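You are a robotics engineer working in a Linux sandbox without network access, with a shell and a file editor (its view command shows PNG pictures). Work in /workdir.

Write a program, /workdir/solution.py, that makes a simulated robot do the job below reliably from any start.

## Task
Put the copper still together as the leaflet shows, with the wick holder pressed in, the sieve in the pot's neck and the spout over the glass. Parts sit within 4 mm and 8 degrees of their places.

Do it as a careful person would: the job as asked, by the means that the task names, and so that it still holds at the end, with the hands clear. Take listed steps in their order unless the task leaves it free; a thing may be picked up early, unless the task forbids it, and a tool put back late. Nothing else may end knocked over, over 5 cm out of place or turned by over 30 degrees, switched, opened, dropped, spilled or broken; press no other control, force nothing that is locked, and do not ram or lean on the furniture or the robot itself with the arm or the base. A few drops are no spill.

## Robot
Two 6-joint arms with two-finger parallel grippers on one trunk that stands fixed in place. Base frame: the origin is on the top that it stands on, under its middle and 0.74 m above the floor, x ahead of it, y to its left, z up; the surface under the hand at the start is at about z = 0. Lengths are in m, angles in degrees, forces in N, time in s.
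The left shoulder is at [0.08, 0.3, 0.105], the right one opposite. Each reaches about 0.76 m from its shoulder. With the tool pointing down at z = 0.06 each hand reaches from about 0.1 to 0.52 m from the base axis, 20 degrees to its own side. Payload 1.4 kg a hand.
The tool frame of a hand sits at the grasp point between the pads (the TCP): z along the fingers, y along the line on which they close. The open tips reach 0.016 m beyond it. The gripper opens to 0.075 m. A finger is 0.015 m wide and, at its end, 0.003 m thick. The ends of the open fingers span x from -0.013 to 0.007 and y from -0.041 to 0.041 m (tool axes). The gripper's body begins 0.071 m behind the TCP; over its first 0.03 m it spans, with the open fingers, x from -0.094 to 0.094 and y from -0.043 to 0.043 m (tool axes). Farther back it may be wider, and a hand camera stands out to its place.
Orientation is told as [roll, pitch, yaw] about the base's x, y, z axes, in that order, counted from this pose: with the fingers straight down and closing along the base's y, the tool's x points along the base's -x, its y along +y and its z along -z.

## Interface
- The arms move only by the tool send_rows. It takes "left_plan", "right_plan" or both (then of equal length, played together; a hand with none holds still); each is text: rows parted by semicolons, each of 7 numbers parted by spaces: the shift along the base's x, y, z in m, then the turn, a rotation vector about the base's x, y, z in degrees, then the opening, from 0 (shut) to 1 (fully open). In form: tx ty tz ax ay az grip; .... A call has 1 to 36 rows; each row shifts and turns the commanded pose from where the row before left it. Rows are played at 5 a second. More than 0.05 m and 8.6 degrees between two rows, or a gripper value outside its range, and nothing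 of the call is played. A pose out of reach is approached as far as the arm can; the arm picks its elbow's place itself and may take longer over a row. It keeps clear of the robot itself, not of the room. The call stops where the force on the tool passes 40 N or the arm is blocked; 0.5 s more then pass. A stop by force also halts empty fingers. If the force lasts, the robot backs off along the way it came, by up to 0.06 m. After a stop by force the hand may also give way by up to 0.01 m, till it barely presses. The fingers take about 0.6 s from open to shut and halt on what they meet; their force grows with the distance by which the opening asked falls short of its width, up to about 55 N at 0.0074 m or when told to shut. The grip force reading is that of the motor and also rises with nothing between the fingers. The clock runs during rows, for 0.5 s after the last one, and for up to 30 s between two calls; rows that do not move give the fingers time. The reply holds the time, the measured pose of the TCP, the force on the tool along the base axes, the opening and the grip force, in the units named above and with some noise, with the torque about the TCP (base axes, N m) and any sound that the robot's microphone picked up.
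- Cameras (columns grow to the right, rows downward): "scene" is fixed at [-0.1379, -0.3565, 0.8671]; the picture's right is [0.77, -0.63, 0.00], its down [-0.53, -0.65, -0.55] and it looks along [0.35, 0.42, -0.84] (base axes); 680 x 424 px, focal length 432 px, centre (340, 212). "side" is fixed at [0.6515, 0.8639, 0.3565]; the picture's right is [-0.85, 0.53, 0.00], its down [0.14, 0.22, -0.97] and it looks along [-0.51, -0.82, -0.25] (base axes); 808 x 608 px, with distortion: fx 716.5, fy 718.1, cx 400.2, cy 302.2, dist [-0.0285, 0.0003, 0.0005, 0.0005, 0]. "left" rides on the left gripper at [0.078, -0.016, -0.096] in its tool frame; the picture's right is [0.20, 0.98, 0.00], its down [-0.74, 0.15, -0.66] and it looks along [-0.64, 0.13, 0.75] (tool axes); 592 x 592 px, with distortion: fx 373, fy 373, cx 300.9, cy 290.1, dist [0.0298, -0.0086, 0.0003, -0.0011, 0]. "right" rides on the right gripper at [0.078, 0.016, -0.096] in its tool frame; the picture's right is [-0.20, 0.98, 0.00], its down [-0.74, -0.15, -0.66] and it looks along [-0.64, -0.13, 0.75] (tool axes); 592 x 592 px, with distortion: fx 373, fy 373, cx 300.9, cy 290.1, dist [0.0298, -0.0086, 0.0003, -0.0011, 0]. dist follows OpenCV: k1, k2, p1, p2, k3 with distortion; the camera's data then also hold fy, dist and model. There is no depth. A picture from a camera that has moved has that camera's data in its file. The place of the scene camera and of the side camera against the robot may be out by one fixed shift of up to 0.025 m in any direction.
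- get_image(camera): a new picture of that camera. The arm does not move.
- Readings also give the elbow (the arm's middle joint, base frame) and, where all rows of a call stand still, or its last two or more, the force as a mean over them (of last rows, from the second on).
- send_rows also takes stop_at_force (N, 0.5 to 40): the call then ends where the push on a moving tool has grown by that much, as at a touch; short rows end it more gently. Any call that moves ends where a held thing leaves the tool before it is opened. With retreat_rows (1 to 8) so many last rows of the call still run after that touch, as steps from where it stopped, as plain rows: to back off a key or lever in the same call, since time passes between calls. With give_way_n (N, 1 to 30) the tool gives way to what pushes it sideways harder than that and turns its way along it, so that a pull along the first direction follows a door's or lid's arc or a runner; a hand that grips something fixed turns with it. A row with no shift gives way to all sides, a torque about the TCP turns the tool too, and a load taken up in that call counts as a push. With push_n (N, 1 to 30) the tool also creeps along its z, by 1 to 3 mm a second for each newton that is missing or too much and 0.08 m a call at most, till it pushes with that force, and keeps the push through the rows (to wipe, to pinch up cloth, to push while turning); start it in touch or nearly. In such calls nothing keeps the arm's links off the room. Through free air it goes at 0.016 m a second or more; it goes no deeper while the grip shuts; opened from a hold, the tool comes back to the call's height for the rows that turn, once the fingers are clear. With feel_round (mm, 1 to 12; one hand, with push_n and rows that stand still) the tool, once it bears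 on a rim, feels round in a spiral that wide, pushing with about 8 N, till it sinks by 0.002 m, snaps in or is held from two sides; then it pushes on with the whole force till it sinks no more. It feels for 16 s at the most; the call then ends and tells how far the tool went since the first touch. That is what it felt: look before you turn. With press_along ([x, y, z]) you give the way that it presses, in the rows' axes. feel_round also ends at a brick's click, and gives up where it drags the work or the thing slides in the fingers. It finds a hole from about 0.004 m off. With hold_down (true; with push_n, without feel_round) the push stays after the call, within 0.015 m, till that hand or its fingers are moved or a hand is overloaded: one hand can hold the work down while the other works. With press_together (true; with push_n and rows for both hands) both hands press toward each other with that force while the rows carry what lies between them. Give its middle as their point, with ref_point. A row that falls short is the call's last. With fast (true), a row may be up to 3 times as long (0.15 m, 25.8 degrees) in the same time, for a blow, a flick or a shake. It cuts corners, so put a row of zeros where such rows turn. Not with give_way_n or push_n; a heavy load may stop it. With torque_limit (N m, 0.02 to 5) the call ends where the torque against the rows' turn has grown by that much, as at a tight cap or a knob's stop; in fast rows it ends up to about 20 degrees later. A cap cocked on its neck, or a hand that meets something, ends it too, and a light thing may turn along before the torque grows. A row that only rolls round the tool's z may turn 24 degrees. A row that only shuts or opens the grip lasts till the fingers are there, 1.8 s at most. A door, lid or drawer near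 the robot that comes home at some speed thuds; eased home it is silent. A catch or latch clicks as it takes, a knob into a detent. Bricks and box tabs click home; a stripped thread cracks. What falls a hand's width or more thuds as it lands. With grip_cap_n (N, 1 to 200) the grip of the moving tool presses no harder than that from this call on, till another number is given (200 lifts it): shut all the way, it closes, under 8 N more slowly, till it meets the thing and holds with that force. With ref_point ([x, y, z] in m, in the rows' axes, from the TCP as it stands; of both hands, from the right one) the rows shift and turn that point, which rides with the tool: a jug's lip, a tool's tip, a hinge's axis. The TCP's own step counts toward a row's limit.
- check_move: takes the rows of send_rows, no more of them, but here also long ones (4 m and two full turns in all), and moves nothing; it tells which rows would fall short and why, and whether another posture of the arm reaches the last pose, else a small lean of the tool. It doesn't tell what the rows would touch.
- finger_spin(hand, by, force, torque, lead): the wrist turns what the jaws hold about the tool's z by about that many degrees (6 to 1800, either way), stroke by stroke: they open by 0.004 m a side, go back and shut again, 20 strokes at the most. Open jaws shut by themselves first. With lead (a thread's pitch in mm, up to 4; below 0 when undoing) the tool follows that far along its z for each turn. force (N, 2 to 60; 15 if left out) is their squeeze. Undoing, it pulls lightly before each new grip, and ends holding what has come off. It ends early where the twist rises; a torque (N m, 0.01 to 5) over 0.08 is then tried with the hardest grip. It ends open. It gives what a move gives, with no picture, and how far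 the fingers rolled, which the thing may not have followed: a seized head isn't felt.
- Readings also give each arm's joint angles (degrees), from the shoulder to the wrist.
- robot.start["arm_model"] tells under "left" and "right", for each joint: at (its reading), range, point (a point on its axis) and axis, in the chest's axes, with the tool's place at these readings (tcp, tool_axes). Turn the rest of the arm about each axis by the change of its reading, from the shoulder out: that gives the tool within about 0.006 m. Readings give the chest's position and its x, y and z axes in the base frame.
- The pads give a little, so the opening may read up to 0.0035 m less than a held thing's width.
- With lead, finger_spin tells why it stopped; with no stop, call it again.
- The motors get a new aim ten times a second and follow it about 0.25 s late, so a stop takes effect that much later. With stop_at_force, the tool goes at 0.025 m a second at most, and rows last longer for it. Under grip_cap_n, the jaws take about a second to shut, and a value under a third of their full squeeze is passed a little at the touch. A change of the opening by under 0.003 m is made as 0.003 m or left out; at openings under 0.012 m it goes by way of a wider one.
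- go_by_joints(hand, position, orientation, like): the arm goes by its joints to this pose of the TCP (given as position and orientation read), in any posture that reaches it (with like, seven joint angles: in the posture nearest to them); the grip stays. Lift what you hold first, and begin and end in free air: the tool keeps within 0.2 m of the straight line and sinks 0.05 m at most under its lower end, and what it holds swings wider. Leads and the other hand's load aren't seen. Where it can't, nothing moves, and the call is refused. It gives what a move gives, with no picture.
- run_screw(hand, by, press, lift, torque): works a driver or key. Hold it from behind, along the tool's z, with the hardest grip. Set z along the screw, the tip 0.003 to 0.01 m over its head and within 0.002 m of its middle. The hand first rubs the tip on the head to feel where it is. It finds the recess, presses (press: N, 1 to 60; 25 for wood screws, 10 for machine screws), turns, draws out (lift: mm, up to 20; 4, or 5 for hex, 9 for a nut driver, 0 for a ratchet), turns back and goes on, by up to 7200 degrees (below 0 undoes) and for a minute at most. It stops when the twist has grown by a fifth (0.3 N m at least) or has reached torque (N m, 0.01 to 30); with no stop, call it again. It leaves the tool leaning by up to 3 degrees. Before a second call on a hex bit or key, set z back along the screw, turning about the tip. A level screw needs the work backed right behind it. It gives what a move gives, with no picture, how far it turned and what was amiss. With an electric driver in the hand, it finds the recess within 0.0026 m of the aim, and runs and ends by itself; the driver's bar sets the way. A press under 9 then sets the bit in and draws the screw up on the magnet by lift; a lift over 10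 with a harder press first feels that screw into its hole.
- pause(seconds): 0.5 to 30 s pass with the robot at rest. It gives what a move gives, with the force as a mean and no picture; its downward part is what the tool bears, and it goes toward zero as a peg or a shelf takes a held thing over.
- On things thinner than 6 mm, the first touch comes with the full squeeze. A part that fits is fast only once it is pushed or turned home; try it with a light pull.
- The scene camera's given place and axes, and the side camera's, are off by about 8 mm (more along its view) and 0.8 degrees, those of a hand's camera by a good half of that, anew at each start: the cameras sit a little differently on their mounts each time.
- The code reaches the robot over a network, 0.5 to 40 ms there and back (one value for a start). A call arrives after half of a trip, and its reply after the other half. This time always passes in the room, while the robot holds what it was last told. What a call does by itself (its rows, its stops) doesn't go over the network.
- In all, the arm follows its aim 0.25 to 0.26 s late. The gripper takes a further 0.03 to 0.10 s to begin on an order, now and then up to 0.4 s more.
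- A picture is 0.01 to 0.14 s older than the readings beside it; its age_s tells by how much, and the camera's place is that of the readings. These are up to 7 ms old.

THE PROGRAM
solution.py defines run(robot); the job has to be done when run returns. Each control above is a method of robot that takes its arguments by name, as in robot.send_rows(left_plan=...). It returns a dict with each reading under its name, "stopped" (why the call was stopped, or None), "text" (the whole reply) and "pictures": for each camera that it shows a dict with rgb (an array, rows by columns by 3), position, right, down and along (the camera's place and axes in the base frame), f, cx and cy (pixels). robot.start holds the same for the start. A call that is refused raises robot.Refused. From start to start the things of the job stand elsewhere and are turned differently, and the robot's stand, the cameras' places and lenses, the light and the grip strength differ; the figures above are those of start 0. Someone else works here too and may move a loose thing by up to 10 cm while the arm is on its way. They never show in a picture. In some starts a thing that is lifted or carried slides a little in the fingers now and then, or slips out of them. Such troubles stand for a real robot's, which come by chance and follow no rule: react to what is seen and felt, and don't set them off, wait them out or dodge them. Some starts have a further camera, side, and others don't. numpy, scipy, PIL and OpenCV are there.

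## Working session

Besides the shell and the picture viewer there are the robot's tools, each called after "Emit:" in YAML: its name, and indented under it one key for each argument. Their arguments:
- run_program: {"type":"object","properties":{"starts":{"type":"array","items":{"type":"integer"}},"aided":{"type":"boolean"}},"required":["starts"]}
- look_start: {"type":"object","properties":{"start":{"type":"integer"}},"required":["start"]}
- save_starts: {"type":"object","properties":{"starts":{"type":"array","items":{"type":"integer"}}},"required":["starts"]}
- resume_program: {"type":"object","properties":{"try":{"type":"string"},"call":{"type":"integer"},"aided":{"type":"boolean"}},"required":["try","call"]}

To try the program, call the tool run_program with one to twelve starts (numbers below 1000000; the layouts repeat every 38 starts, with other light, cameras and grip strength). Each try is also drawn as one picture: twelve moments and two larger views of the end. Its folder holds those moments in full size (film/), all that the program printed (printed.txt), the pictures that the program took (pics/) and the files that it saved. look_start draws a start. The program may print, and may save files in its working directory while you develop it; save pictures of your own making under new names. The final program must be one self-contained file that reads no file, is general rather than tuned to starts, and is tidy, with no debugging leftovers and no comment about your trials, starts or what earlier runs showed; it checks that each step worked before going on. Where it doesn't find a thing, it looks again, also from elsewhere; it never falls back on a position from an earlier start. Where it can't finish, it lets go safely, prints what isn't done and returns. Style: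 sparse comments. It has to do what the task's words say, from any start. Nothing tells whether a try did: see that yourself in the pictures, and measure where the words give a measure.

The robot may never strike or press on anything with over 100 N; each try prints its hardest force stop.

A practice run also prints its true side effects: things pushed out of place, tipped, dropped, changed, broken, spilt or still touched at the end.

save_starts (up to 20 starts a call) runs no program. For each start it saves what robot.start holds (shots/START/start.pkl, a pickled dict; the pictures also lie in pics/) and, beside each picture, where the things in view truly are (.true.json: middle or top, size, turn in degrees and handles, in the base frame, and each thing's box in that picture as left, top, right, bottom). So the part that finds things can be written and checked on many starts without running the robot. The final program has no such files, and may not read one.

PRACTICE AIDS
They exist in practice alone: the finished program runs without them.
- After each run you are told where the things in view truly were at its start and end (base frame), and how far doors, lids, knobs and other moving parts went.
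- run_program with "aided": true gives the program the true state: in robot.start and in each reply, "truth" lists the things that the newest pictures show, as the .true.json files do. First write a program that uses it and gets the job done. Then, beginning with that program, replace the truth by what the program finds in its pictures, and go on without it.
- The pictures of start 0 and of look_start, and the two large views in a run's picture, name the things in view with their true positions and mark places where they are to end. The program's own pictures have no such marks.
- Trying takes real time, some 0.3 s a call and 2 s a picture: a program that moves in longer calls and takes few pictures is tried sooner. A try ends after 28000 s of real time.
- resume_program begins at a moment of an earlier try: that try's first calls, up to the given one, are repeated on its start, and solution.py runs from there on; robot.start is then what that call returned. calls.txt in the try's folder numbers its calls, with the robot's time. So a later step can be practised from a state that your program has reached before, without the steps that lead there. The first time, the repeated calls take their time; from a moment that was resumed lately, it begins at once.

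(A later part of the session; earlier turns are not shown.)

```bash
cd /workdir; cat src/h_plan.py
```

```text
from g_sight import *


# ---------------------------------------------------------------- where the parts belong

# What each part sits on, where on it, and how far it is let down into it (mm).
SEATS = {
    'burner': ('board', (0, 0, 20), 7),
    'wick': ('burner', (0, 0, 20.8), 9.2),
    'trivet': ('board', (0, 0, 20), 12),
    'pot': ('trivet', (0, 0, 60.2), 7.7),
    'sieve': ('pot', (0, 0, 71), 18.7),
    'column': ('pot', (0, 0, 78.3), 11.6),
    'dome': ('column', (0, 0, 45), 11.8),
    'glass': ('board', (196, 0, 20), 5),
    'pail': ('board', (130, 0, 70), 14),
    'coil': ('pail', (0, 0, 2.5), 30.5),
    'pipe': ('dome', (0, 0, -19.2), 12),
    'thermometer': ('pipe', (0, 0, 116.5), 16.2),
}
FOLDS = {'trivet': 3, 'pail': 1, 'pipe': 1}
NECK, CUP = 74 * MM * UP, 122 * MM * UP


def seat(world, name):
    base, at, _ = SEATS[name]
    p = apply(world.where(base), np.array(at) * MM)
    if name != 'pipe':
        return shift(p) @ spin(2, heading(world.where('board')))
    neck, cup = apply(world.where('dome'), NECK), apply(world.where('coil'), CUP)
    way = unit((cup - neck) * [1, 1, 0])
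    spare = (cup - neck) @ way - 130 * MM
    return shift(np.r_[neck[:2], p[2]] + 0.3 * spare * way) @ spin(2, np.arctan2(way[1], way[0]))


def headroom(name):
    """How far above its seat the part is clear of everything."""
    return (87.2 if name == 'coil' else SEATS[name][2]) * MM


def turned_like(name, T, model):
    """T turned about its axis to the model's heading, as far as the part's symmetry allows."""
    angle = heading(inv(T) @ model)
    pitch = 2 * np.pi / FOLDS[name] if name in FOLDS else 1e-6
    return T @ spin(2, pitch * np.round(angle / pitch))


def unrolled(name, T):
    if name in FOLDS:
        return T
    return pose((spin(2, np.arctan2(T[1, 2], T[0, 2])) @ spin(1, tilt(T)))[:3, :3], T[:3, 3])


# ---------------------------------------------------------------- grips

Zone = namedtuple('Zone', 'width spots cost frame wall turns', defaults=(0, np.eye(4), 0, (0,)))
Grips = namedtuple('Grips', 'frames widths depths costs grace')
BACK, LIFT = 45 * MM, 25 * MM


def on_arc(index):
    path = SHAPES['pipe'].solids[2].path
    way = path[index + 1] - path[index - 1]
    return shift(path[index]) @ spin(1, np.arctan2(way[0], way[2]))


def askew(name):
    """Zones in which the jaws take a small turned part by two opposite corners."""
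    rz = SHAPES[name].solids[0].rz
    rz = np.r_[rz, rz * [-1, 1]]
    for angle in DEG * np.arange(15, 91, 15):
        along = rz @ [np.cos(angle), np.sin(angle)]
        a, b = rz[along > along.max() - 1e-6].mean(0), rz[along < along.min() + 1e-6].mean(0)
        if np.ptp(along) > 0.88 * norm(a - b):
            yield Zone(np.ptp(along) / MM, [(0, 11.5)], 3, shift([0, *(a + b) / 2]) @ spin(0, angle))


# The jaws close across the z axis of a zone's frame, or across a wall round it.
# A spot is a height along that axis and how far beyond the TCP it is held (mm).
ZONES = {
    'burner': [Zone(47.8, [(14, 8), (15, 11), (17, 11), (10, 3)])],
    'wick': [Zone(22, [(15, 11), (18, 11), (17, 8)]), *askew('wick')],
    'trivet': [Zone(10.2, [(63, 3)], wall=42.8, turns=range(0, 120, 15)),
               Zone(7.2, [(35, 6)], 3, shift([0, 0.043, 0]), turns=range(0, 360, 30)),
               *(Zone(9.8, [(0, 4)], 3, spin(2, a * DEG) @ shift([0.0428, 0, 0.063]) @ spin(0, np.pi / 2), turns=(0, 180))
                 for a in (0, 30, 60))],
    'pot': [Zone(48, [(81, 0), (83, 6), (80, 10)])],
    'sieve': [Zone(12.2, [(29, 4), (30, 9), (32, 11)]), Zone(39.6, [(1.2, 10)], 3)],
    'column': [Zone(47.8, [(42, 0), (44, 7), (30, 0)])],
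    'dome': [Zone(19, [(67, 4), (68, 9)]), Zone(58.8, [(29, 2)], 2)],
    'glass': [Zone(39.8, [(27, 0), (29, 6), (20, 3)])],
    'pail': [Zone(3.9, [(83, 7)], wall=35.5, turns=range(0, 360, 15)), Zone(71, [(62, 5)], 1, turns=range(0, 360, 15))],
    'coil': [Zone(18, [(102.5, 8), (105, 10), (108, 4)]), Zone(50.6, [(62, -3), (62, 6)], 2), Zone(10, [(22, 8)], 4)],
    'pipe': [*(Zone(9.6, [(0, depth)], cost, on_arc(k), turns=range(0, 360, 30))
               for k, cost in ((12, 0.5), (17, 0), (22, 0.2)) for depth in (2, 12.5)),
             *(Zone(9.6, [(0, 12.5)], 2.5, on_arc(k), turns=(90, 270)) for k in (7, 28, 33)),
             Zone(12.2, [(122, 4), (122, 11)], 1.5, turns=range(0, 360, 30))],
    'thermometer': [Zone(29.8, [(24.7, 3), (24.7, 8), (23, 11.5), (21, 12)]), *askew('thermometer')],
}
PAD = np.array([(x, 0, z) for z in np.arange(15.5, -35, -4)
                for x in np.linspace(0.71 * z - 16, 6.5, int(7 - z / 5))]) * MM


@cache
def grips(name):
    """The tool's poses in the part's frame at which the hand fits round it."""
    shape, arm, found = SHAPES[name], Arm('left'), []
    rolls = spin(2, np.arange(6) * np.pi / 3 if name == 'coil' else np.zeros(1))

    def distance(frames, points):
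        points = apply(frames, points)
        return np.min([shape.distance(apply(T, points.reshape(-1, 3))) for T in rolls], 0).reshape(points.shape[:2])

    for zone in ZONES[name]:
        leans = np.arange(-180, 180, 15 if name == 'pipe' or zone.cost > 2 else 7.5)
        height, depth, side, turn, lean = np.array([(*spot, side, turn, lean) for spot in zone.spots for turn in zone.turns
                                                    for side in {zone.wall, -zone.wall} for lean in leans]).T
        frames = (zone.frame @ spin(2, turn * DEG) @ shift(np.c_[0 * side, side, height] * MM) @ spin(1, lean * DEG)
                  @ pose(DOWN) @ shift(np.c_[4 * (side != 0), 0 * side, -depth] * MM))
        width = zone.width * MM
        gap = min(width + (22 if zone.wall else 16) * MM, FULL)
        balls, pads = arm.hand_balls(gap), PAD + [0, width / 2 + (3.5 if zone.wall else 0.8) * MM, 0]
        ok, least = np.ones(len(frames), bool), np.where(balls[:, 3] < 11 * MM, min(4 * MM, (gap - width) / 3), 8 * MM)
        for back in (0, 0.012, 0.025):
            ok[ok] = (distance(frames[ok] @ shift(-back * UP), balls[:, :3]) - balls[:, 3] > least).all(1)
        ok[ok] = distance(frames[ok], np.r_[pads, pads * [1, -1, 1]]).min(1) > 0
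        v = apply(inv(frames @ arm.lens()), [[0, 0, 0]])[:, 0]
        unseen = np.clip(abs(v[:, 1] / np.maximum(v[:, 2], MM) + 0.2) - 0.4, 0, 0.6)
        cost = zone.cost + 0.5 * (depth / 11) ** 2 + unseen + (lean / (30 if zone.wall else 150)) ** 2
        found.append([frames[ok], np.full(ok.sum(), width), depth[ok] * MM, cost[ok], np.zeros(ok.sum())])
    return Grips(*map(np.concatenate, zip(*found)))


# ---------------------------------------------------------------- plans

Move = namedtuple('Move', 'name arm width gap depth take leave lay_by')
Care = namedtuple('Care', 'play clearance room')
EASY, TIGHT, GRAZING = Care(14 * MM, 4 * MM, 3 * DEG), Care(8 * MM, 2 * MM, 2 * DEG), Care(4 * MM, -2.5 * MM, 1.5 * DEG)
LAYS = {name: [spin(1, angle * DEG) for angle in {'wick': (0, 90), 'coil': (90,), 'thermometer': (57, 90, 100)}.get(name, (0,))]
        for name in PARTS}
LAYS['pipe'] = attitudes('pipe', [94])
UNDERSIDE = np.r_[LINK_BALLS[3], CAMERA_BALLS, FINGER_BALLS[[0, 1, -6]]]


def opening(width, care):
    return min(max(width, 10 * MM) + care.play, FULL)


def stations(arm, tools, lift):
    """The postures at the part, drawn back from it, and raised."""
    return arm.solve(np.array([tools, tools @ shift(-BACK * UP), shift(lift * UP) @ tools]))


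class Place:
    """A pose of a part, and what it costs each arm to hold it there with each grip and turn."""

    def __init__(self, world, name, T, lift, choice, care, without=()):
        self.world, self.lift, self.choice, self.care, self.without = world, lift, choice, care, [name, *without]
        count = FOLDS.get(name, 24 if abs(T[2, 2]) > 0.99 else 48)
        self.turned, self.centre = T @ spin(2, np.arange(count) * 2 * np.pi / count), apply(T, SHAPES[name].centre)
        self.cost, self.checked = np.full((2, len(choice.frames), count), np.inf, np.float32), [False, False]
        rows = np.einsum('tj,gjk->gtk', self.turned[:, 2], choice.frames)
        low = rows[..., :3] @ UNDERSIDE[:, :3].T + rows[..., 3:] - UNDERSIDE[:, 3]
        low[..., -3:] -= abs(rows[..., 1:2]) * choice.widths[:, None, None] / 2
        grip, turn = np.nonzero(low.min(-1) > -3 * MM * choice.grace[:, None])
        tools = self.turned[turn] @ choice.frames[grip]
        for k, arm in enumerate(world.arms.values()):
            reach = norm(tools[:, :2, 3] - foot(arm.hand)[:2])
            near = np.flatnonzero(reach < 0.76)
            near = near[room(arm.solve(tools[near])) > 0]
            spare = room(stations(arm, tools[near], lift)).min(0)
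            cost = 2 * np.maximum(1 - spare / (15 * DEG), 0) ** 2 + (reach[near] / 0.5) ** 2
            failures = sum(apart(tools[near], tried) < 0.018 for tried in world.shunned[arm.hand] if len(near))
            cost += np.where(failures < (99 if care is GRAZING else 3), 4 * failures, np.inf)
            self.cost[k, grip[near], turn[near]] = np.where(spare > care.room * (1 - choice.grace[grip[near]]), cost, np.inf)
        self.best = self.cost.min(2)
        points = apply(shift(LIFT / 2 * UP) @ T, SHAPES[name].balls[:, :3])
        if (world.gaps(points, SHAPES[name].balls[:, 3], [*self.without, *FIXTURES, *earlier(name)]) < -MM).any():
            self.best, self.checked = self.best + np.inf, [True, True]

    def check(self, k):
        """Adds the cost of coming close to other things, and of having them in front of the camera."""
        arm = list(self.world.arms.values())[k]
        for width in np.unique(self.choice.widths):
            grip, turn = np.nonzero(np.isfinite(self.cost[k]) & (self.choice.widths == width)[:, None])
            tools = self.turned[turn] @ self.choice.frames[grip]
            at, back, raised = stations(arm, tools, self.lift)
            spare, least = np.full(len(at), FAR), self.care.clearance - 6 * MM * self.choice.grace[grip]
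            for q in (at, back, (at + back) / 2, raised):
                for some in np.array_split(np.flatnonzero(spare > least), len(at) // 300 + 1):
                    if len(some):
                        spare[some] = np.minimum(spare[some], self.world.clearance(
                            arm, q[some], opening(width, self.care), self.without, alone=True, tips=2.5))
            cost = 3 * np.maximum(1 - spare / 0.022, 0) ** 2 + np.maximum(2 - spare / MM, 0)
            sight = apply(tools, np.linspace(arm.lens()[:3, 3], PADS, 5)[1:4])
            cost += 2.5 * (self.world.gaps(np.hstack([sight, sight + LIFT * UP]), 0, self.without) < 4 * MM).any(1)
            self.cost[k, grip, turn] += np.where(spare > least, cost, np.inf)
        self.best, self.checked[k] = self.cost.min(2), True

    def checked_best(self):
        for k in (0, 1):
            if not self.checked[k]:
                self.check(k)
        return self.best

    def tool(self, k, grip):
        return self.turned[self.cost[k, grip].argmin()] @ self.choice.frames[grip]


def earlier(name):
    return PARTS[:PARTS.index(name)]


def lay_bys(world, name, count, avoid):
    """Poses on free parts of the table, clear of some points, in which the part can be put down."""
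    grid = apply(world.where('board'), np.mgrid[-0.48:0.6:0.015, -0.27:0.33:0.015, 0.005:0.006].reshape(3, -1).T)
    taken = np.min([world.gaps(grid + z * UP, 0, [name], table=False) for z in (0, 0.025, 0.055)], 0) < 8 * MM
    taken |= ~world.on_table(grid, -0.03)
    cells, shape, lays = grid[~taken, :2], SHAPES[name], LAYS[name]
    if len(avoid) and world.holder(name) and abs(tilt(np.array(lays)) - tilt(world.rested[name])).min() > 10 * DEG:
        lays = [*lays, pose(world.rested[name][:3, :3])]
    reach = np.sort([norm(cells - foot(hand)[:2]) for hand in SIDE], 0)
    free = np.min([cKDTree(grid[taken, :2]).query(cells)[0], reach[0] - 0.11, norm(cells) - 0.08], 0)
    worth = 10 * np.minimum(free, 0.11) - 4 * abs(reach[0] - 0.35) - 3 * np.maximum(reach[1] - 0.45, 0)
    size = max(norm(apply(R, shape.balls[:, :3] - shape.centre)[:, :2]).max() for R in lays)
    worth[(free < size + 0.01) | (reach[0] < 0.17)] = -np.inf
    for point in avoid:
        worth[norm(cells - point[:2]) < size + 0.13] = -np.inf
    found = []
    for _ in range(count):
        if worth.max() == -np.inf:
            break
        cell = cells[worth.argmax()]
        worth[norm(cells - cell) < 0.28 / np.sqrt(count)] = -np.inf
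        for R in lays:
            for yaw in np.arange(0, 360 / FOLDS.get(name, 1), 30 if name in FOLDS or abs(R[2, 2]) < 0.999 else 360):
                T = spin(2, yaw * DEG) @ R
                found.append(shift([*cell - apply(T, shape.centre)[:2], -lowest(name, T)]) @ T)
    return found


def cheapest(places, goals, in_hand, price):
    """The cheapest moves to one of the first places, each as (from, arm, grip, to), and their cost."""
    costs, legs, source, best = np.array([place.best for place in places]), [], None, ([], np.inf)
    for _ in range(4):
        down = (in_hand + costs).reshape(len(places), -1)
        legs.append((down.argmin(1), source))
        if down[:goals].min() < best[1]:
            moves, to = [], down[:goals].min(1).argmin()
            for how, origin in legs[::-1]:
                k, grip = divmod(how[to], costs.shape[2])
                moves.insert(0, (None if origin is None else origin[k, grip], k, grip, to))
                to = moves[0][0]
            best = moves, down[:goals].min()
        up = down.min(1)[:, None, None] + costs + price
        up[:goals] = np.inf
        source, in_hand = up.argmin(0), up.min(0)
    return best


def hands_apart(arms, frames, widths, care):
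    """Whether two hands fit round one part together, and each can draw back from it."""
    a, b = (np.r_[arm.hand_balls(width), arm.hand_balls(opening(width, care))] for arm, width in zip(arms, widths))
    between = shift(np.array([0, 0.02, 0])[:, None] * UP) @ inv(frames[0]) @ frames[1] @ shift(-np.array([0, 0, 0.02])[:, None] * UP)
    return separation(apply(between, b[:, :3]), 1.4 * b[:, 3], a[:, :3], 1.4 * a[:, 3]).min() > care.clearance / 2


def meeting(world, name, arms, frames, care, rng):
    """The cost of the best pose in mid-air at which both arms can hold the part with these grips, and that pose."""
    T = pose(Rotation.random(1500, rng).as_matrix(), rng.uniform([0.12, -0.3, 0.08], [0.5, 0.3, 0.28], (1500, 3)))
    T = T[world.on_table(T[:, :3, 3], -0.05)] @ shift(-SHAPES[name].centre)
    for arm, frame in zip(arms, frames):
        T = T[room(arm.solve(T @ frame)) > 2 * care.room]
    q = [arm.solve(T @ frame @ shift(-np.array([0, BACK])[:, None, None] * UP)) for arm, frame in zip(arms, frames)]
    spare, shape = np.minimum(*map(room, q)).min(0), SHAPES[name].balls
    if not len(T):
        return np.inf, None
    (a, ra), (b, rb) = (arm.balls(postures[0], FULL) for arm, postures in zip(arms, q))
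    links_end = sum(map(len, LINK_BALLS[:3]))
    clear = np.min([separation(a, ra, b[:, :links_end], rb[:links_end]), separation(b, rb, a[:, :links_end], ra[:links_end]),
                    world.gaps(apply(T, shape[:, :3]), shape[:, 3], [name]).min(1),
                    *(world.clearance(arm, some, FULL, [name], alone=True) for arm, both in zip(arms, q) for some in both)], 0)
    cost = 3 * np.maximum(1 - spare / (20 * DEG), 0) ** 2 + 3 * np.maximum(1 - clear / FAR, 0) ** 2 + 5 * T[:, 2, 3]
    cost[(spare < 2 * care.room) | (clear < 0.02)] = np.inf
    return cost.min(), T[cost.argmin()]


def hand_over(world, name, choice, care, holding, finishing, rng):
    """A pass from hand to hand, given what each grip costs before and after it: the giver, both grips and both tools' poses."""
    arms, count, found = list(world.arms.values()), FOLDS.get(name, 24), []
    cost = holding[:, :, None] + finishing[::-1, None]
    if cost.min() == np.inf:
        return None
    odds = np.exp((cost.min() - cost) / 2).ravel()
    for k, i, j in zip(*np.unravel_index(rng.choice(len(odds), 2000, p=odds / odds.sum()), cost.shape)):
        pair, frames = (arms[k], arms[1 - k]), (choice.frames[i], spin(2, 2 * np.pi * rng.integers(count) / count) @ choice.frames[j])
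        if frames[0][:3, 2] @ frames[1][:3, 2] < 0.4 and hands_apart(pair, frames, choice.widths[[i, j]], care):
            found.append((*meeting(world, name, pair, frames, care, rng), k, i, j, frames))
        if len(found) > 150 or sum(option[0] < np.inf for option in found) > 15:
            break
    price, T, k, i, j, frames = min(found, key=lambda option: option[0] + cost[option[2:5]], default=[np.inf] * 6)
    return (k, i, j, T @ frames[0], T @ frames[1]) if price < np.inf else None


def plan(world, name, care, without=(), avoid=(), rng=None):
    """The first move on the part's way to its seat, or else to a place clear of the points to avoid. With rng, by a hand-over."""
    arms, holder, choice = list(world.arms.values()), world.holder(name), grips(name)
    price, start, found = choice.costs + 4, None, (None, np.inf)

    def move(k, grip, take, leave, lay_by):
        return Move(name, arms[k], choice.widths[grip], opening(choice.widths[grip], care), choice.depths[grip], take, leave, lay_by)

    if holder:
        choice = Grips(*(np.r_[a, [b]] for a, b in zip(choice, (inv(world.poses[name]), holder.gap + MM, 0, 0, 1))))
        price = np.r_[price, np.inf]
    else:
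        start = Place(world, name, unrolled(name, world.where(name)), LIFT, choice, care, without)
        if start.checked_best().min() == np.inf:
            return None
    in_hand = np.full((2, len(price)), np.inf) if holder else start.best + price
    if holder:
        in_hand[arms.index(holder), -1] = 6
    places = [] if len(avoid) else [Place(world, name, seat(world, name), headroom(name) + 0.015, choice, care, without)]
    if rng:
        places += [Place(world, name, T, LIFT, choice, care) for T in lay_bys(world, name, 6, ()) if T[2, 2] > 0.999]
        finishing = np.min([place.checked_best() + 8 * (place is not places[0]) for place in places], 0) + price
        if not (way := hand_over(world, name, choice, care, in_hand, finishing, rng)):
            return None
        k, i, j, giving, taking = way
        return move(1 - k, j, taking, giving, True) if holder else move(k, i, start.tool(k, i), giving, True)
    for count, enough in ((0, 12), (6, 19), (24, np.inf)):
        places += [Place(world, name, T, LIFT, choice, care, without) for T in lay_bys(world, name, count, avoid)]
        while places:
            moves, cost = cheapest(places, len(places) if len(avoid) else 1, in_hand, price)
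            open_points = [(places[j], k) for i, k, _, to in moves for j in (i, to) if j is not None and not places[j].checked[k]]
            if moves and not open_points:
                _, k, grip, to = moves[0]
                found = move(k, grip, start and start.tool(k, grip), places[to].tool(k, grip), to > 0 or len(avoid) > 0), cost
            if not open_points:
                break
            open_points[0][0].check(open_points[0][1])
        if found[1] < enough:
            break
    return found[0]


def next_move(world, name, stow, rng):
    """The next move for the sake of this part: with it, or with another that is in the way. To stow is to put a load down."""
    loads = [arm.load for arm in world.arms.values() if arm.load]
    points = world.where('board')[None, :3, 3] if name in loads else np.array([world.centre(name), seat(world, name)[:3, 3]])

    def attempt(part, without=(), aside=False):
        avoid = points if aside or part != name else ()
        for chance in (None,) if len(avoid) else (None, rng):
            for care in (EASY, TIGHT):
                if move := plan(world, part, care, without, avoid, chance):
                    return move

    for aside in (stow, not stow) if loads else (stow,):
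        if move := attempt(loads[0] if loads else name, aside=aside):
            return move
    loose = [part for part in PARTS[PARTS.index(name) + 1:] if part in world.poses and not loads]
    nearness = {part: norm(apply(world.where(part), SHAPES[part].balls[:, :3])[:, None, :2] - points[:, :2]).min() for part in loose}
    loose = [part for part in sorted(loose, key=nearness.get) if nearness[part] < 0.16]
    for count in range(1, len(loose) + 1):
        if attempt(name, loose[:count]):
            for part in loose[count - 1::-1]:
                if move := attempt(part):
                    return move
    for avoid in ((), points)[::-1 if stow else 1]:
        if move := plan(world, loads[0] if loads else name, GRAZING, (), avoid):
            return move
    raise Trouble(f'no way to bring the {name} to its place')


COLLAR, PROUD, STRADDLE, PUSH = 20.8 * MM, 12 * MM, 10 * MM, 32


def plan_press(world, name):
    """The arm, and the tool's pose from the top of the part, for a push with the fingertips."""
    yaw, lean = DEG * np.mgrid[0:360:15, -40:31:10].reshape(2, -1)
    frames = spin(2, yaw) @ spin(1, lean) @ pose(DOWN) @ shift(np.c_[5 * np.sign(lean), 0 * lean, 0 * lean - 15.5] * MM)
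    tools, options = shift(apply(world.where(name), [0, 0, COLLAR])) @ frames, []
    for arm in world.arms.values():
        q = arm.solve(shift(np.array([-0.05, 0, BACK])[:, None, None] * UP) @ tools)
        spare = np.min([world.clearance(arm, some, STRADDLE, [name], alone=True) for some in q[1:]], 0)
        cost = (lean / 0.5) ** 2 + norm(tools[:, :2, 3] - foot(arm.hand)[:2]) - np.minimum(room(q).min(0), 0.2) * 5
        cost[(room(q).min(0) < 2 * DEG) | (spare < 4 * MM)] = np.inf
        options.append((cost.min(), arm, frames[cost.argmin()]))
    cost, arm, frame = min(options, key=lambda option: option[0])
    if cost == np.inf:
        raise Trouble(f'no way to press the {name}')
    return arm, frame
```

```bash
cd /workdir; cat src/d_world.py
```

```text
from c_models import *


# ---------------------------------------------------------------- the robot's body

def balls_of(*rows):
    return np.array([ball for row in rows for ball in row], float) * MM


LINK_BALLS = [
    balls_of([(0, 0, z, 36) for z in (70, 115, 160, 205)], [(0, 0, 264, 48)]),
    balls_of([(-35, 0, 15, 42), (-60, 0, 55, 36), (-60, 0, 245, 42)], [(-60, 0, z, 32) for z in (95, 130, 165, 200)]),
    balls_of([(0, 0, 40, 38), (-48, 0, 74, 44), (0, 0, 74, 38)]),
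    balls_of([(-44, 0, -115, 33), (-44, 0, -148, 33)],
             [(x, y, -83, 19) for x in (-84, -58, -32, -6) for y in (-30, 0, 30)])]
CAMERA_BALLS = balls_of([(0, -8, -130, 12), (25, -11, -125, 10), (50, -14, -119, 10), (86, -18, -107, 14)],
                        [(*apply(mount('left'), MM * np.array([x, y, z - 13.5])) / MM, 7)
                         for x in (-7.5, 7.5) for y in (-7.5, 7.5) for z in (-7.5, 7.5)])
FINGER_BALLS = balls_of(*([(x, r, z, r) for x in xs] for z, r, xs in (
    (14, 2.3, (-3, 4)), (7, 2.5, (-9, -2, 5)), (0, 3, (-13, -4, 5)), (-8, 3.7, (-18, -7, 4)), (-17, 5, (-23, -10, 3)),
    (-29, 7.5, (-30, -14, 2)), (-44, 10.5, (-37, -18, 0)), (-63, 12, (-84, -67, -50, -33, -16, 0)))))
FOOT_BALLS = balls_of([(0, 0, -75, 45), (0, 0, -35, 45), (0, 0, 0, 62)])
MAST_BALLS = balls_of([(0, 0, 25, 60), (0, 0, 70, 50), (-60, 0, 780, 130)],
                      [(-170 * t, 0, 100 + 500 * t, 28) for t in np.linspace(0, 1, 14)])
PADS = 5 * MM * UP
PLATE = Shape(box((-36, 36), (-100, 100), (0, 8)))
ARM_UNITS = np.repeat([DEG, DEG, MM, DEG, MM, DEG, MM, DEG], 3)
ARM_BIAS = ARM_UNITS * [0, 0.5, 0, 0.4, 0, 0, 0, 1, -2, 0, 0, 0, 1, 0, -3.5, 0, -0.9, 0, 0, 0, 0, 0, 0, 0]
ARM_DOUBT = ARM_UNITS * np.r_[0.5, 0.6, 0.6, 2.3, 1.7, 2.3, 3, 3, 5, 0.4, 0.5, 0.5, 10, 3, 3, 0.3, 0.4, 0.2, [0.6] * 3, [0.12] * 3]


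class Arm:
    """An arm: its motor angles, and the errors of its joints, camera, foot and present posture."""

    def __init__(self, hand):
        self.hand, self.error = hand, ARM_BIAS
        self.q, self.gap, self.load = np.zeros(6), FULL, None

    def base(self, error):
        return shift(foot(self.hand)) @ small(error[..., 12:18])

    def frames(self, q=None, error=None):
        error = self.error if error is None else error
        *rest, tool = (self.base(error) @ T for T in links((self.q if q is None else q) + error[..., :6]))
        return *rest, tool @ small(error[..., 18:])

    def tool(self, q=None, error=None):
        return self.frames(q, error)[-1]

    def lens(self, error=None):
        return mount(self.hand) @ small((self.error if error is None else error)[..., 6:12])

    def solve(self, T):
        return joints(inv(self.base(self.error)) @ T @ inv(small(self.error[18:]))) - self.error[:6]

    def hand_balls(self, gap):
        finger = FINGER_BALLS + [0, gap / 2, 0, 0]
        return np.r_[LINK_BALLS[3], CAMERA_BALLS * [1, SIDE[self.hand], 1, 1], finger, finger * [1, -1, 1, 1]]

    def balls(self, q, gap, extra=np.zeros((0, 4))):
        sets = [*LINK_BALLS[:3], np.r_[self.hand_balls(gap), extra]]
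        points = np.concatenate([apply(T, b[:, :3]) for T, b in zip(self.frames(q), sets)], -2)
        return points, np.concatenate(sets)[:, 3]

    def height(self, q):
        points, radii = self.balls(q, self.gap)
        return (points[..., 2] - radii)[..., len(LINK_BALLS[0]):].min(-1)


# ---------------------------------------------------------------- the scene

def block(xs, ys, zs):
    return Shape(box(*(np.array(span) / MM for span in (xs, ys, zs))))


LEAFLET_ROOM = Shape(Hull([(x, y, z) for x in (-214, 214) for y, z in ((-102, 0), (48, 268), (100, 268), (100, 0))], ''))
ROUND_TABLE = [block((-1.5, -0.66), (-1, 1), (0, 0.35)), block((0.85, 1.5), (-1, 1), (0, 0.35)),
               block((-1.5, 1.5), (0.39, 1), (0, 1))]
BEYOND_SHOULDERS = [block((-1, 1), (0.53, 1.5), (0, 0.3)), block((-1, 1), (-1.5, -0.53), (0, 0.3))]
AHEAD = Shape(Hull([(x, y, z) for y in (-900, 900) for x, z in ((390, 0), (540, 270), (900, 270), (900, 0))], ''),
              box((590, 900), (-900, 900), (0, 1000)))


def separation(a, ra, b, rb):
    """The least gap between two sets of balls, for each row of the first."""
    square = dot(a, a)[..., None] + dot(b, b)[..., None, :] - 2 * a @ b.swapaxes(-1, -2)
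    return (np.sqrt(np.maximum(square, 0)) - ra[:, None] - rb).min((-1, -2))


class World:
    """Where everything is thought to be. A held thing's pose is kept in the frame of the tool."""

    def __init__(self):
        self.arms = {hand: Arm(hand) for hand in SIDE}
        self.poses, self.proof, self.last_seen, self.clues, self.rested, self.spout_seen = {}, {}, {}, {}, {}, False
        self.shunned = {hand: [] for hand in SIDE}
        self.misses = {name: [] for name in SHAPES}  # the lines of sight along which a thing was not seen in its place
        sizes = {**dict.fromkeys(SIDE, 24), **dict.fromkeys(SHAPES, 6)}
        ends = np.cumsum(list(sizes.values()))
        self.slots = {key: np.arange(end - size, end) for (key, size), end in zip(sizes.items(), ends)}
        self.cov = np.diag(np.r_[ARM_DOUBT, ARM_DOUBT, np.ones(6 * len(SHAPES))] ** 2)

    def holder(self, name):
        return next((arm for arm in self.arms.values() if arm.load == name), None)

    def other(self, arm):
        return next(a for a in self.arms.values() if a is not arm)

    def where(self, name):
        if name not in self.poses:
            raise Moved(f'the {name} has gone')
        arm = self.holder(name)
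        return arm.tool() @ self.poses[name] if arm else self.poses[name]

    def centre(self, name):
        return apply(self.where(name), SHAPES[name].centre)

    def put(self, name, T, doubt, proof=0):
        slot = self.slots[name]
        self.poses[name], self.proof[name], self.misses[name] = T, proof, []
        self.cov[slot], self.cov[:, slot] = 0, 0
        self.cov[slot, slot] = np.square(doubt)

    def forget(self, name):
        self.last_seen[name] = self.where(name)
        del self.poses[name], self.proof[name]
        for arm in self.arms.values():
            arm.load = None if arm.load == name else arm.load

    def assume(self, name, T, doubt):
        """Takes it as a measurement that the thing stands at T."""
        slot = self.slots[name]
        gain = self.cov[:, slot] @ np.linalg.inv(self.cov[self.block(name)] + np.diag(np.square(doubt)))
        self.restore(self.state(), gain @ offset(self.poses[name], T))
        self.cov = self.cov - gain @ self.cov[slot]

    def cruise(self):
        """The height above which no loose or unknown thing can be in the way."""
        return 0.11 if {*FIXTURES, 'pipe'} <= set(self.poses) else 0.165

    def on_table(self, points, margin=0.0):
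        if 'board' not in self.poses:
            return (abs(points[..., :2] - [0.33, 0]) < [0.3 + margin, 0.55 + margin]).all(-1)
        return (abs(apply(inv(self.poses['board']), points)[..., :2] - [0.055, 0]) < [0.56 + margin, 0.3 + margin]).all(-1)

    def loosen(self, key, doubt):
        slot = self.slots[key][-len(doubt):]
        self.cov[slot, slot] += np.square(doubt)

    def block(self, name):
        return np.ix_(self.slots[name], self.slots[name])

    def shake(self, name, modes):
        """Adds doubt as to the thing's pose: it may have made any of these steps."""
        self.cov[self.block(name)] += modes.T @ modes

    def state(self):
        return {hand: arm.error for hand, arm in self.arms.items()}, dict(self.poses)

    def restore(self, state, step=None):
        """Goes back to an earlier state, changed by a step."""
        step = np.zeros(len(self.cov)) if step is None else step
        for hand, error in state[0].items():
            self.arms[hand].error = error + step[self.slots[hand]]
        self.poses = {name: nudge(T, step[self.slots[name]]) if step[self.slots[name]].any() else T
                      for name, T in state[1].items()}

    def move(self, arm, q, gap):
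        """Takes new readings. What was known of the error of the old posture fades."""
        kept, slot = np.exp(-travel(q, arm.q) / 0.15), self.slots[arm.hand][18:]
        arm.q, arm.gap, arm.error = q, gap, arm.error * np.repeat([1, kept], [18, 6])
        self.cov[slot] *= kept
        self.cov[:, slot] *= kept
        self.loosen(arm.hand, ARM_DOUBT[18:] * np.sqrt(1 - kept ** 2))

    def obstacles(self, without):
        found = [(LEAFLET_ROOM if name == 'leaflet' else SHAPES[name], self.where(name))
                 for name in self.poses if name not in without]
        found += [(PLATE, shift(foot(hand) * [1, 1, 0])) for hand in SIDE]
        if 'board' in self.poses:
            found += [(shape, self.poses['board']) for shape in ROUND_TABLE]
        else:
            found += [(shape, np.eye(4)) for shape in BEYOND_SHOULDERS]
        return found if 'leaflet' in self.poses else found + [(AHEAD, np.eye(4))]

    def gaps(self, points, radii, without=(), table=True):
        """The distance of each ball from the table and the things on it."""
        flat, r = points.reshape(-1, 3), np.broadcast_to(radii, points.shape[:-1]).ravel()
        gap = np.minimum(flat[:, 2] - r + (0 if table else 1), FAR)
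        for shape, T in self.obstacles(without):
            centre, half = apply(T, shape.centre), abs(T[:3, :3]) @ (shape.high - shape.low) / 2
            near = np.flatnonzero(abs(flat[:, 2] - centre[2]) < half[2] + r + gap)
            for k in (1, 0):
                near = near[abs(flat[near, k] - centre[k]) < half[k] + r[near] + gap[near]]
            if len(near):
                gap[near] = np.minimum(gap[near], shape.distance(apply(inv(T), flat[near])) - r[near])
        return gap.reshape(points.shape[:-1])

    def clearance(self, *how, **more):
        return self.clearances(*how, **more).min(1)

    def clearances(self, arm, q, gap, without=(), load=None, alone=False, tips=1.0):
        """How far the arm keeps from the room and from the robot in each posture. A load is a name and its pose in the tool."""
        extra = np.zeros((0, 4))
        if load:
            extra = SHAPES[load[0]].balls
            extra, without = np.c_[apply(load[1], extra[:, :3]), extra[:, 3]], (*without, load[0])
        points, radii = arm.balls(q, gap, extra)
        upper, hand = len(LINK_BALLS[0]), sum(map(len, LINK_BALLS[:3]))
        best = (self.gaps(points[:, upper:], radii[upper:], without) * np.where(radii[upper:] < 6 * MM, tips, 1)).min(1)
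        other = self.other(arm)
        fixed = [MAST_BALLS, FOOT_BALLS + [*foot(other.hand), 0]]
        if not alone:
            fixed.append(np.column_stack(other.balls(other.q, other.gap))[:hand + len(LINK_BALLS[3]) + 4] + [0, 0, 0, 0.02])
            fixed.append([[*other.tool()[:3, 3], 0.06]])
        fixed, own = np.concatenate(fixed), FOOT_BALLS + [*foot(arm.hand), 0.013]
        some = np.flatnonzero((radii > 0.01) | (np.arange(len(radii)) % 5 == 0))
        far = some[some >= hand]
        body = np.minimum(separation(points[:, some], radii[some], fixed[:, :3], fixed[:, 3]),
                          separation(points[:, far], radii[far], own[:, :3], own[:, 3]))
        body = np.minimum(body, separation(points[:, far], radii[far], points[:, :upper], radii[:upper]))
        return np.c_[best, 1.5 * (body - 0.01)]

    def cast(self, eye, rays, without=()):
        """Distance and class of what each ray meets first."""
        best, kind = np.full(len(rays), np.inf), np.zeros(len(rays), int)
        bodies = [(SHAPES[name], self.where(name)) for name in self.poses if name not in without]
        for arm in self.arms.values():
            bodies += [(PALM, arm.tool()), *((FINGER, T) for T in fingers(arm.tool(), arm.gap))]
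        for shape, T in bodies:
            c = apply(T, shape.centre) - eye
            mid = rays @ c
            near = np.flatnonzero((c @ c - mid * mid < shape.radius ** 2) & (mid > -shape.radius))
            if len(near):
                t, face = shape.cast(T, eye, rays[near])
                nearer = t < best[near]
                best[near[nearer]], kind[near[nearer]] = t[nearer], face[nearer]
        return best, kind

    def behind_robot(self, arm, eye, rays, reach):
        """Which rays meet the mast, a foot or the other arm within their reach."""
        other = self.other(arm)
        balls = np.r_[np.column_stack(other.balls(other.q, other.gap))[:sum(map(len, LINK_BALLS)) + 4], MAST_BALLS,
                      np.column_stack(arm.balls(arm.q, arm.gap))[:len(LINK_BALLS[0])],
                      np.concatenate([FOOT_BALLS + [*foot(hand), 0] for hand in SIDE])]
        c = balls[:, :3] - eye
        mid = rays @ c.T
        return ((mid > 0) & (mid < reach[:, None]) & (dot(c, c) - mid * mid < (balls[:, 3] + 4 * MM) ** 2)).any(1)


def about_pads(T, shifts, turns):
    """Steps for a held thing at T: these shifts, and these turns about the middle of the pads."""
    return np.r_[np.c_[shifts, 0 * shifts], np.c_[np.cross(turns, T[:3, 3] - PADS), turns]]


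def wobble(T, tool, size):
    """How a held thing may move between the pads: chiefly by sliding down and by swinging."""
    slides = np.r_[0.25 * MM * np.eye(3), 1.5 * MM * tool[2:3, :3] * [1, 0, 1]]
    return size * about_pads(T, slides, DEG * np.diag([1.2, 2, 1.2]))


def fingers(tool, gap):
    return [tool @ shift([0, s * gap / 2, 0]) @ np.diag([1.0, s, 1, 1]) for s in (1, -1)]


# ---------------------------------------------------------------- paths

LEVER = np.array([0.45, 0.45, 0.35, 0.25, 0.2, 0.12])


def travel(a, b):
    return norm((a - b) * LEVER)


def grow(arm, ends, passable, rounds, rng):
    """Grows a tree of postures from either end till they meet. Returns the postures between the ends, or None."""
    nodes, parents, sides = ends, np.array([-1, -1]), np.array([0, 1])
    for k in range(2 * rounds):
        mine, others, count = np.flatnonzero(sides == k % 2), np.flatnonzero(sides != k % 2), 48
        near, far = nodes[rng.choice(mine, count)], nodes[rng.choice(others, count)]
        wander = near + rng.uniform(0, 1, (count, 1)) ** 2 * (far - near) + rng.normal(0, 0.35, near.shape)
        moved = rng.normal(0, 1, (count, 6)) * [0.04, 0.04, 0.04, 0, 0, 0.4] + [0, 0, 0.04, 0, 0, 0]
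        aims = np.where(rng.random((count, 1)) < 0.5, wander, arm.solve(nudge(arm.tool(near), moved)))
        origin = mine[travel(aims[:, None], nodes[mine]).argmin(1)]
        share = np.minimum(rng.uniform(0.02, 0.14, count) / (travel(aims, nodes[origin]) + 1e-9), 1)
        aims = nodes[origin] + share[:, None] * (aims - nodes[origin])
        ok = passable(nodes[origin], aims)
        new = len(nodes) + np.arange(ok.sum())
        nodes, parents, sides = np.r_[nodes, aims[ok]], np.r_[parents, origin[ok]], np.r_[sides, 0 * new + k % 2]
        if not len(new):
            continue
        length = travel(nodes[new, None], nodes[others]) * rng.uniform(1, 1.3, (len(new), len(others)))
        order = np.argsort(length.min(1))[:8]
        pairs = np.c_[new[order], others[length.argmin(1)[order]]]
        for pair in pairs[passable(*nodes[pairs.T])][:1]:
            chains = [[i] for i in pair]
            for chain in chains:
                while parents[chain[-1]] > 1:
                    chain.append(parents[chain[-1]])
            return nodes[chains[0] + chains[1]]
    return None


def route(world, arm, goal, gap, rng):
    """Postures that lead to the goal with as wide a berth as can be had, or None. A load stays low and over the table."""
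    load = (arm.load, world.poses[arm.load]) if arm.load else None
    ends = np.array([arm.q, goal])
    at_ends, room_at_ends, low_at_ends = world.clearances(arm, ends, gap, load=load), room(ends), arm.height(ends)
    carried = arm.tool(ends) @ load[1] if load else None
    if at_ends[1, 0] < min(at_ends[0, 0], -3 * MM):
        return None

    def free(q):
        away = slope * travel(q[:, None], ends)
        ok = room(q) > min(room_at_ends.min() - 0.01, 0.03)
        ok &= arm.height(q) > np.minimum((low_at_ends - 5 * MM + 2 * away).min(1), cruise)
        if load:
            T = arm.tool(q) @ load[1]
            ok &= (tilt(T) < tilt(carried).max() + 0.6 * licence) & (T[:, 2, 3] < carried[:, 2, 3].max() + 0.1 * licence)
            ok &= world.on_table(T[:, :3, 3], 0.03 * (licence - 1)) | (away.min(1) < 0.05 * slope * licence)
        if ok.any():
            least = np.minimum((at_ends - 2 * MM + away[ok, :, None]).min(1), berth)
            ok[ok] = (world.clearances(arm, q[ok], gap, load=load) > least).all(1)
        return ok

    def passable(a, b):
        run, u = spread(travel(a, b) / 0.01)
        u += 0.5 / np.bincount(run)[run]
        ok = np.ones(len(a), bool)
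        for first in (0, 2, 1, 3):
            some = np.flatnonzero(ok[run] & (np.arange(len(run)) % 4 == first))
            if len(some):
                ok[run[some[~free(a[run[some]] + (b - a)[run[some]] * u[some, None])]]] = False
        return ok

    for berth, slope, licence, rounds in ((0.035, 0.15, 1, 6), (0.025, 0.12, 1, 10), (0.018, 0.08, 2, 15), (0.012, 0.05, 3, 25),
                                          (0.008, 0.03, 9, 50)):
        cruise = 0 if len(world.poses) == len(SHAPES) and (load or berth < 0.02) else world.cruise()
        if passable(ends[:1], ends[1:])[0]:
            return [goal]
        between = grow(arm, ends, passable, rounds, rng)
        if between is not None:
            nodes = np.r_[ends, between]
            i, j = np.triu_indices(len(nodes), 1)
            cost = np.zeros((len(nodes),) * 2)
            cost[i, j] = (travel(nodes[i], nodes[j]) + 0.05) * passable(nodes[i], nodes[j])
            before, path = dijkstra(cost, directed=False, indices=1, return_predecessors=True)[1], [0]
            while path[-1] > -1 and path[-1] != 1:
                path.append(before[path[-1]])
            if path[-1] == 1:
                return list(nodes[path[1:]])
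    return None


# ---------------------------------------------------------------- places to look from

def choose_view(world, arm, points, weights, spans, unlike, rng):
    """The posture that shows most of the weighted points at about their distances, not along the given lines, and its worth."""
    count, other = 6000, world.other(arm)
    picks = rng.choice(len(points), count, p=weights / weights.sum())
    bearing = np.arctan2(*(points[picks] - foot(arm.hand))[:, 1::-1].T)
    turn, pitch, roll = (rng.normal(0, 1, (3, count)).T * [0.7, 0.45, 0.9] + [0, 0.4, 0]).T
    camera = spin(2, bearing + turn) @ spin(1, -pitch) @ pose(DOWN) @ spin(2, roll) @ arm.lens()
    sight = unit(np.c_[rng.uniform(-0.25, 0.25, count), rng.uniform(-0.45, -0.25, count), np.ones(count)])
    sight = (camera[:, :3, :3] @ sight[..., None])[..., 0]
    camera[:, :3, 3] = points[picks] - sight * (spans[picks] * rng.uniform(0.7, 1.4, count))[:, None]
    q = arm.solve(camera @ inv(arm.lens()))
    q = q[(room(q) > 0.06) & (sight[:, 2] < -0.2)][:1200]
    q = q[arm.height(q) > world.cruise() + 5 * MM][:400]
    if not len(q):
        return 0, None
    cameras = arm.tool(q) @ arm.lens()
    shown = quality(cameras, points, spans)
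    for lines in [*unlike, unit(points - (other.tool() @ other.lens())[:3, 3])] if other.load else unlike:
        shown *= 1.1 - dot(unit(points - cameras[:, None, :3, 3]), lines) ** 2
    price = 1 + 0.7 * travel(q, arm.q)
    order = np.argsort(-(shown @ weights) / price)[:200]
    order = order[(world.clearances(arm, q[order], arm.gap) > [0.03, 0.045 if other.load else 0.03]).all(1)][:12]
    best, now = (0, None), arm.q
    for k in order:
        some = np.flatnonzero(shown[k])
        arm.q = q[k]
        open_view = unhidden(world, arm, cameras[k, :3, 3], points[some])
        arm.q = now
        best = max(best, ((shown[k] * weights)[some] @ open_view / price[k], q[k]), key=lambda pair: pair[0])
    return best


def quality(cameras, points, spans):
    """How well each camera shows each point, from 0 to 1, if nothing stands between."""
    v = apply(inv(cameras), points)
    reach, drop = norm(v), cameras[..., 2, 3:] - points[:, 2]
    x, y = np.moveaxis(v[..., :2] / np.maximum(v[..., 2:], MM), -1, 0)
    inside = np.clip(np.minimum(0.76 - abs(x), np.minimum(y + 0.74, -0.02 - y)) / 0.15, 0, 1)
    return inside * np.clip(2 - reach / spans, 0, 1) * np.clip(0.25 + drop / reach, 0, 1)


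def unhidden(world, arm, eye, points, without=()):
    rays, reach = unit(points - eye), norm(points - eye)
    return (world.cast(eye, rays, without)[0] > reach - 6 * MM) & ~world.behind_robot(arm, eye, rays, reach)
```

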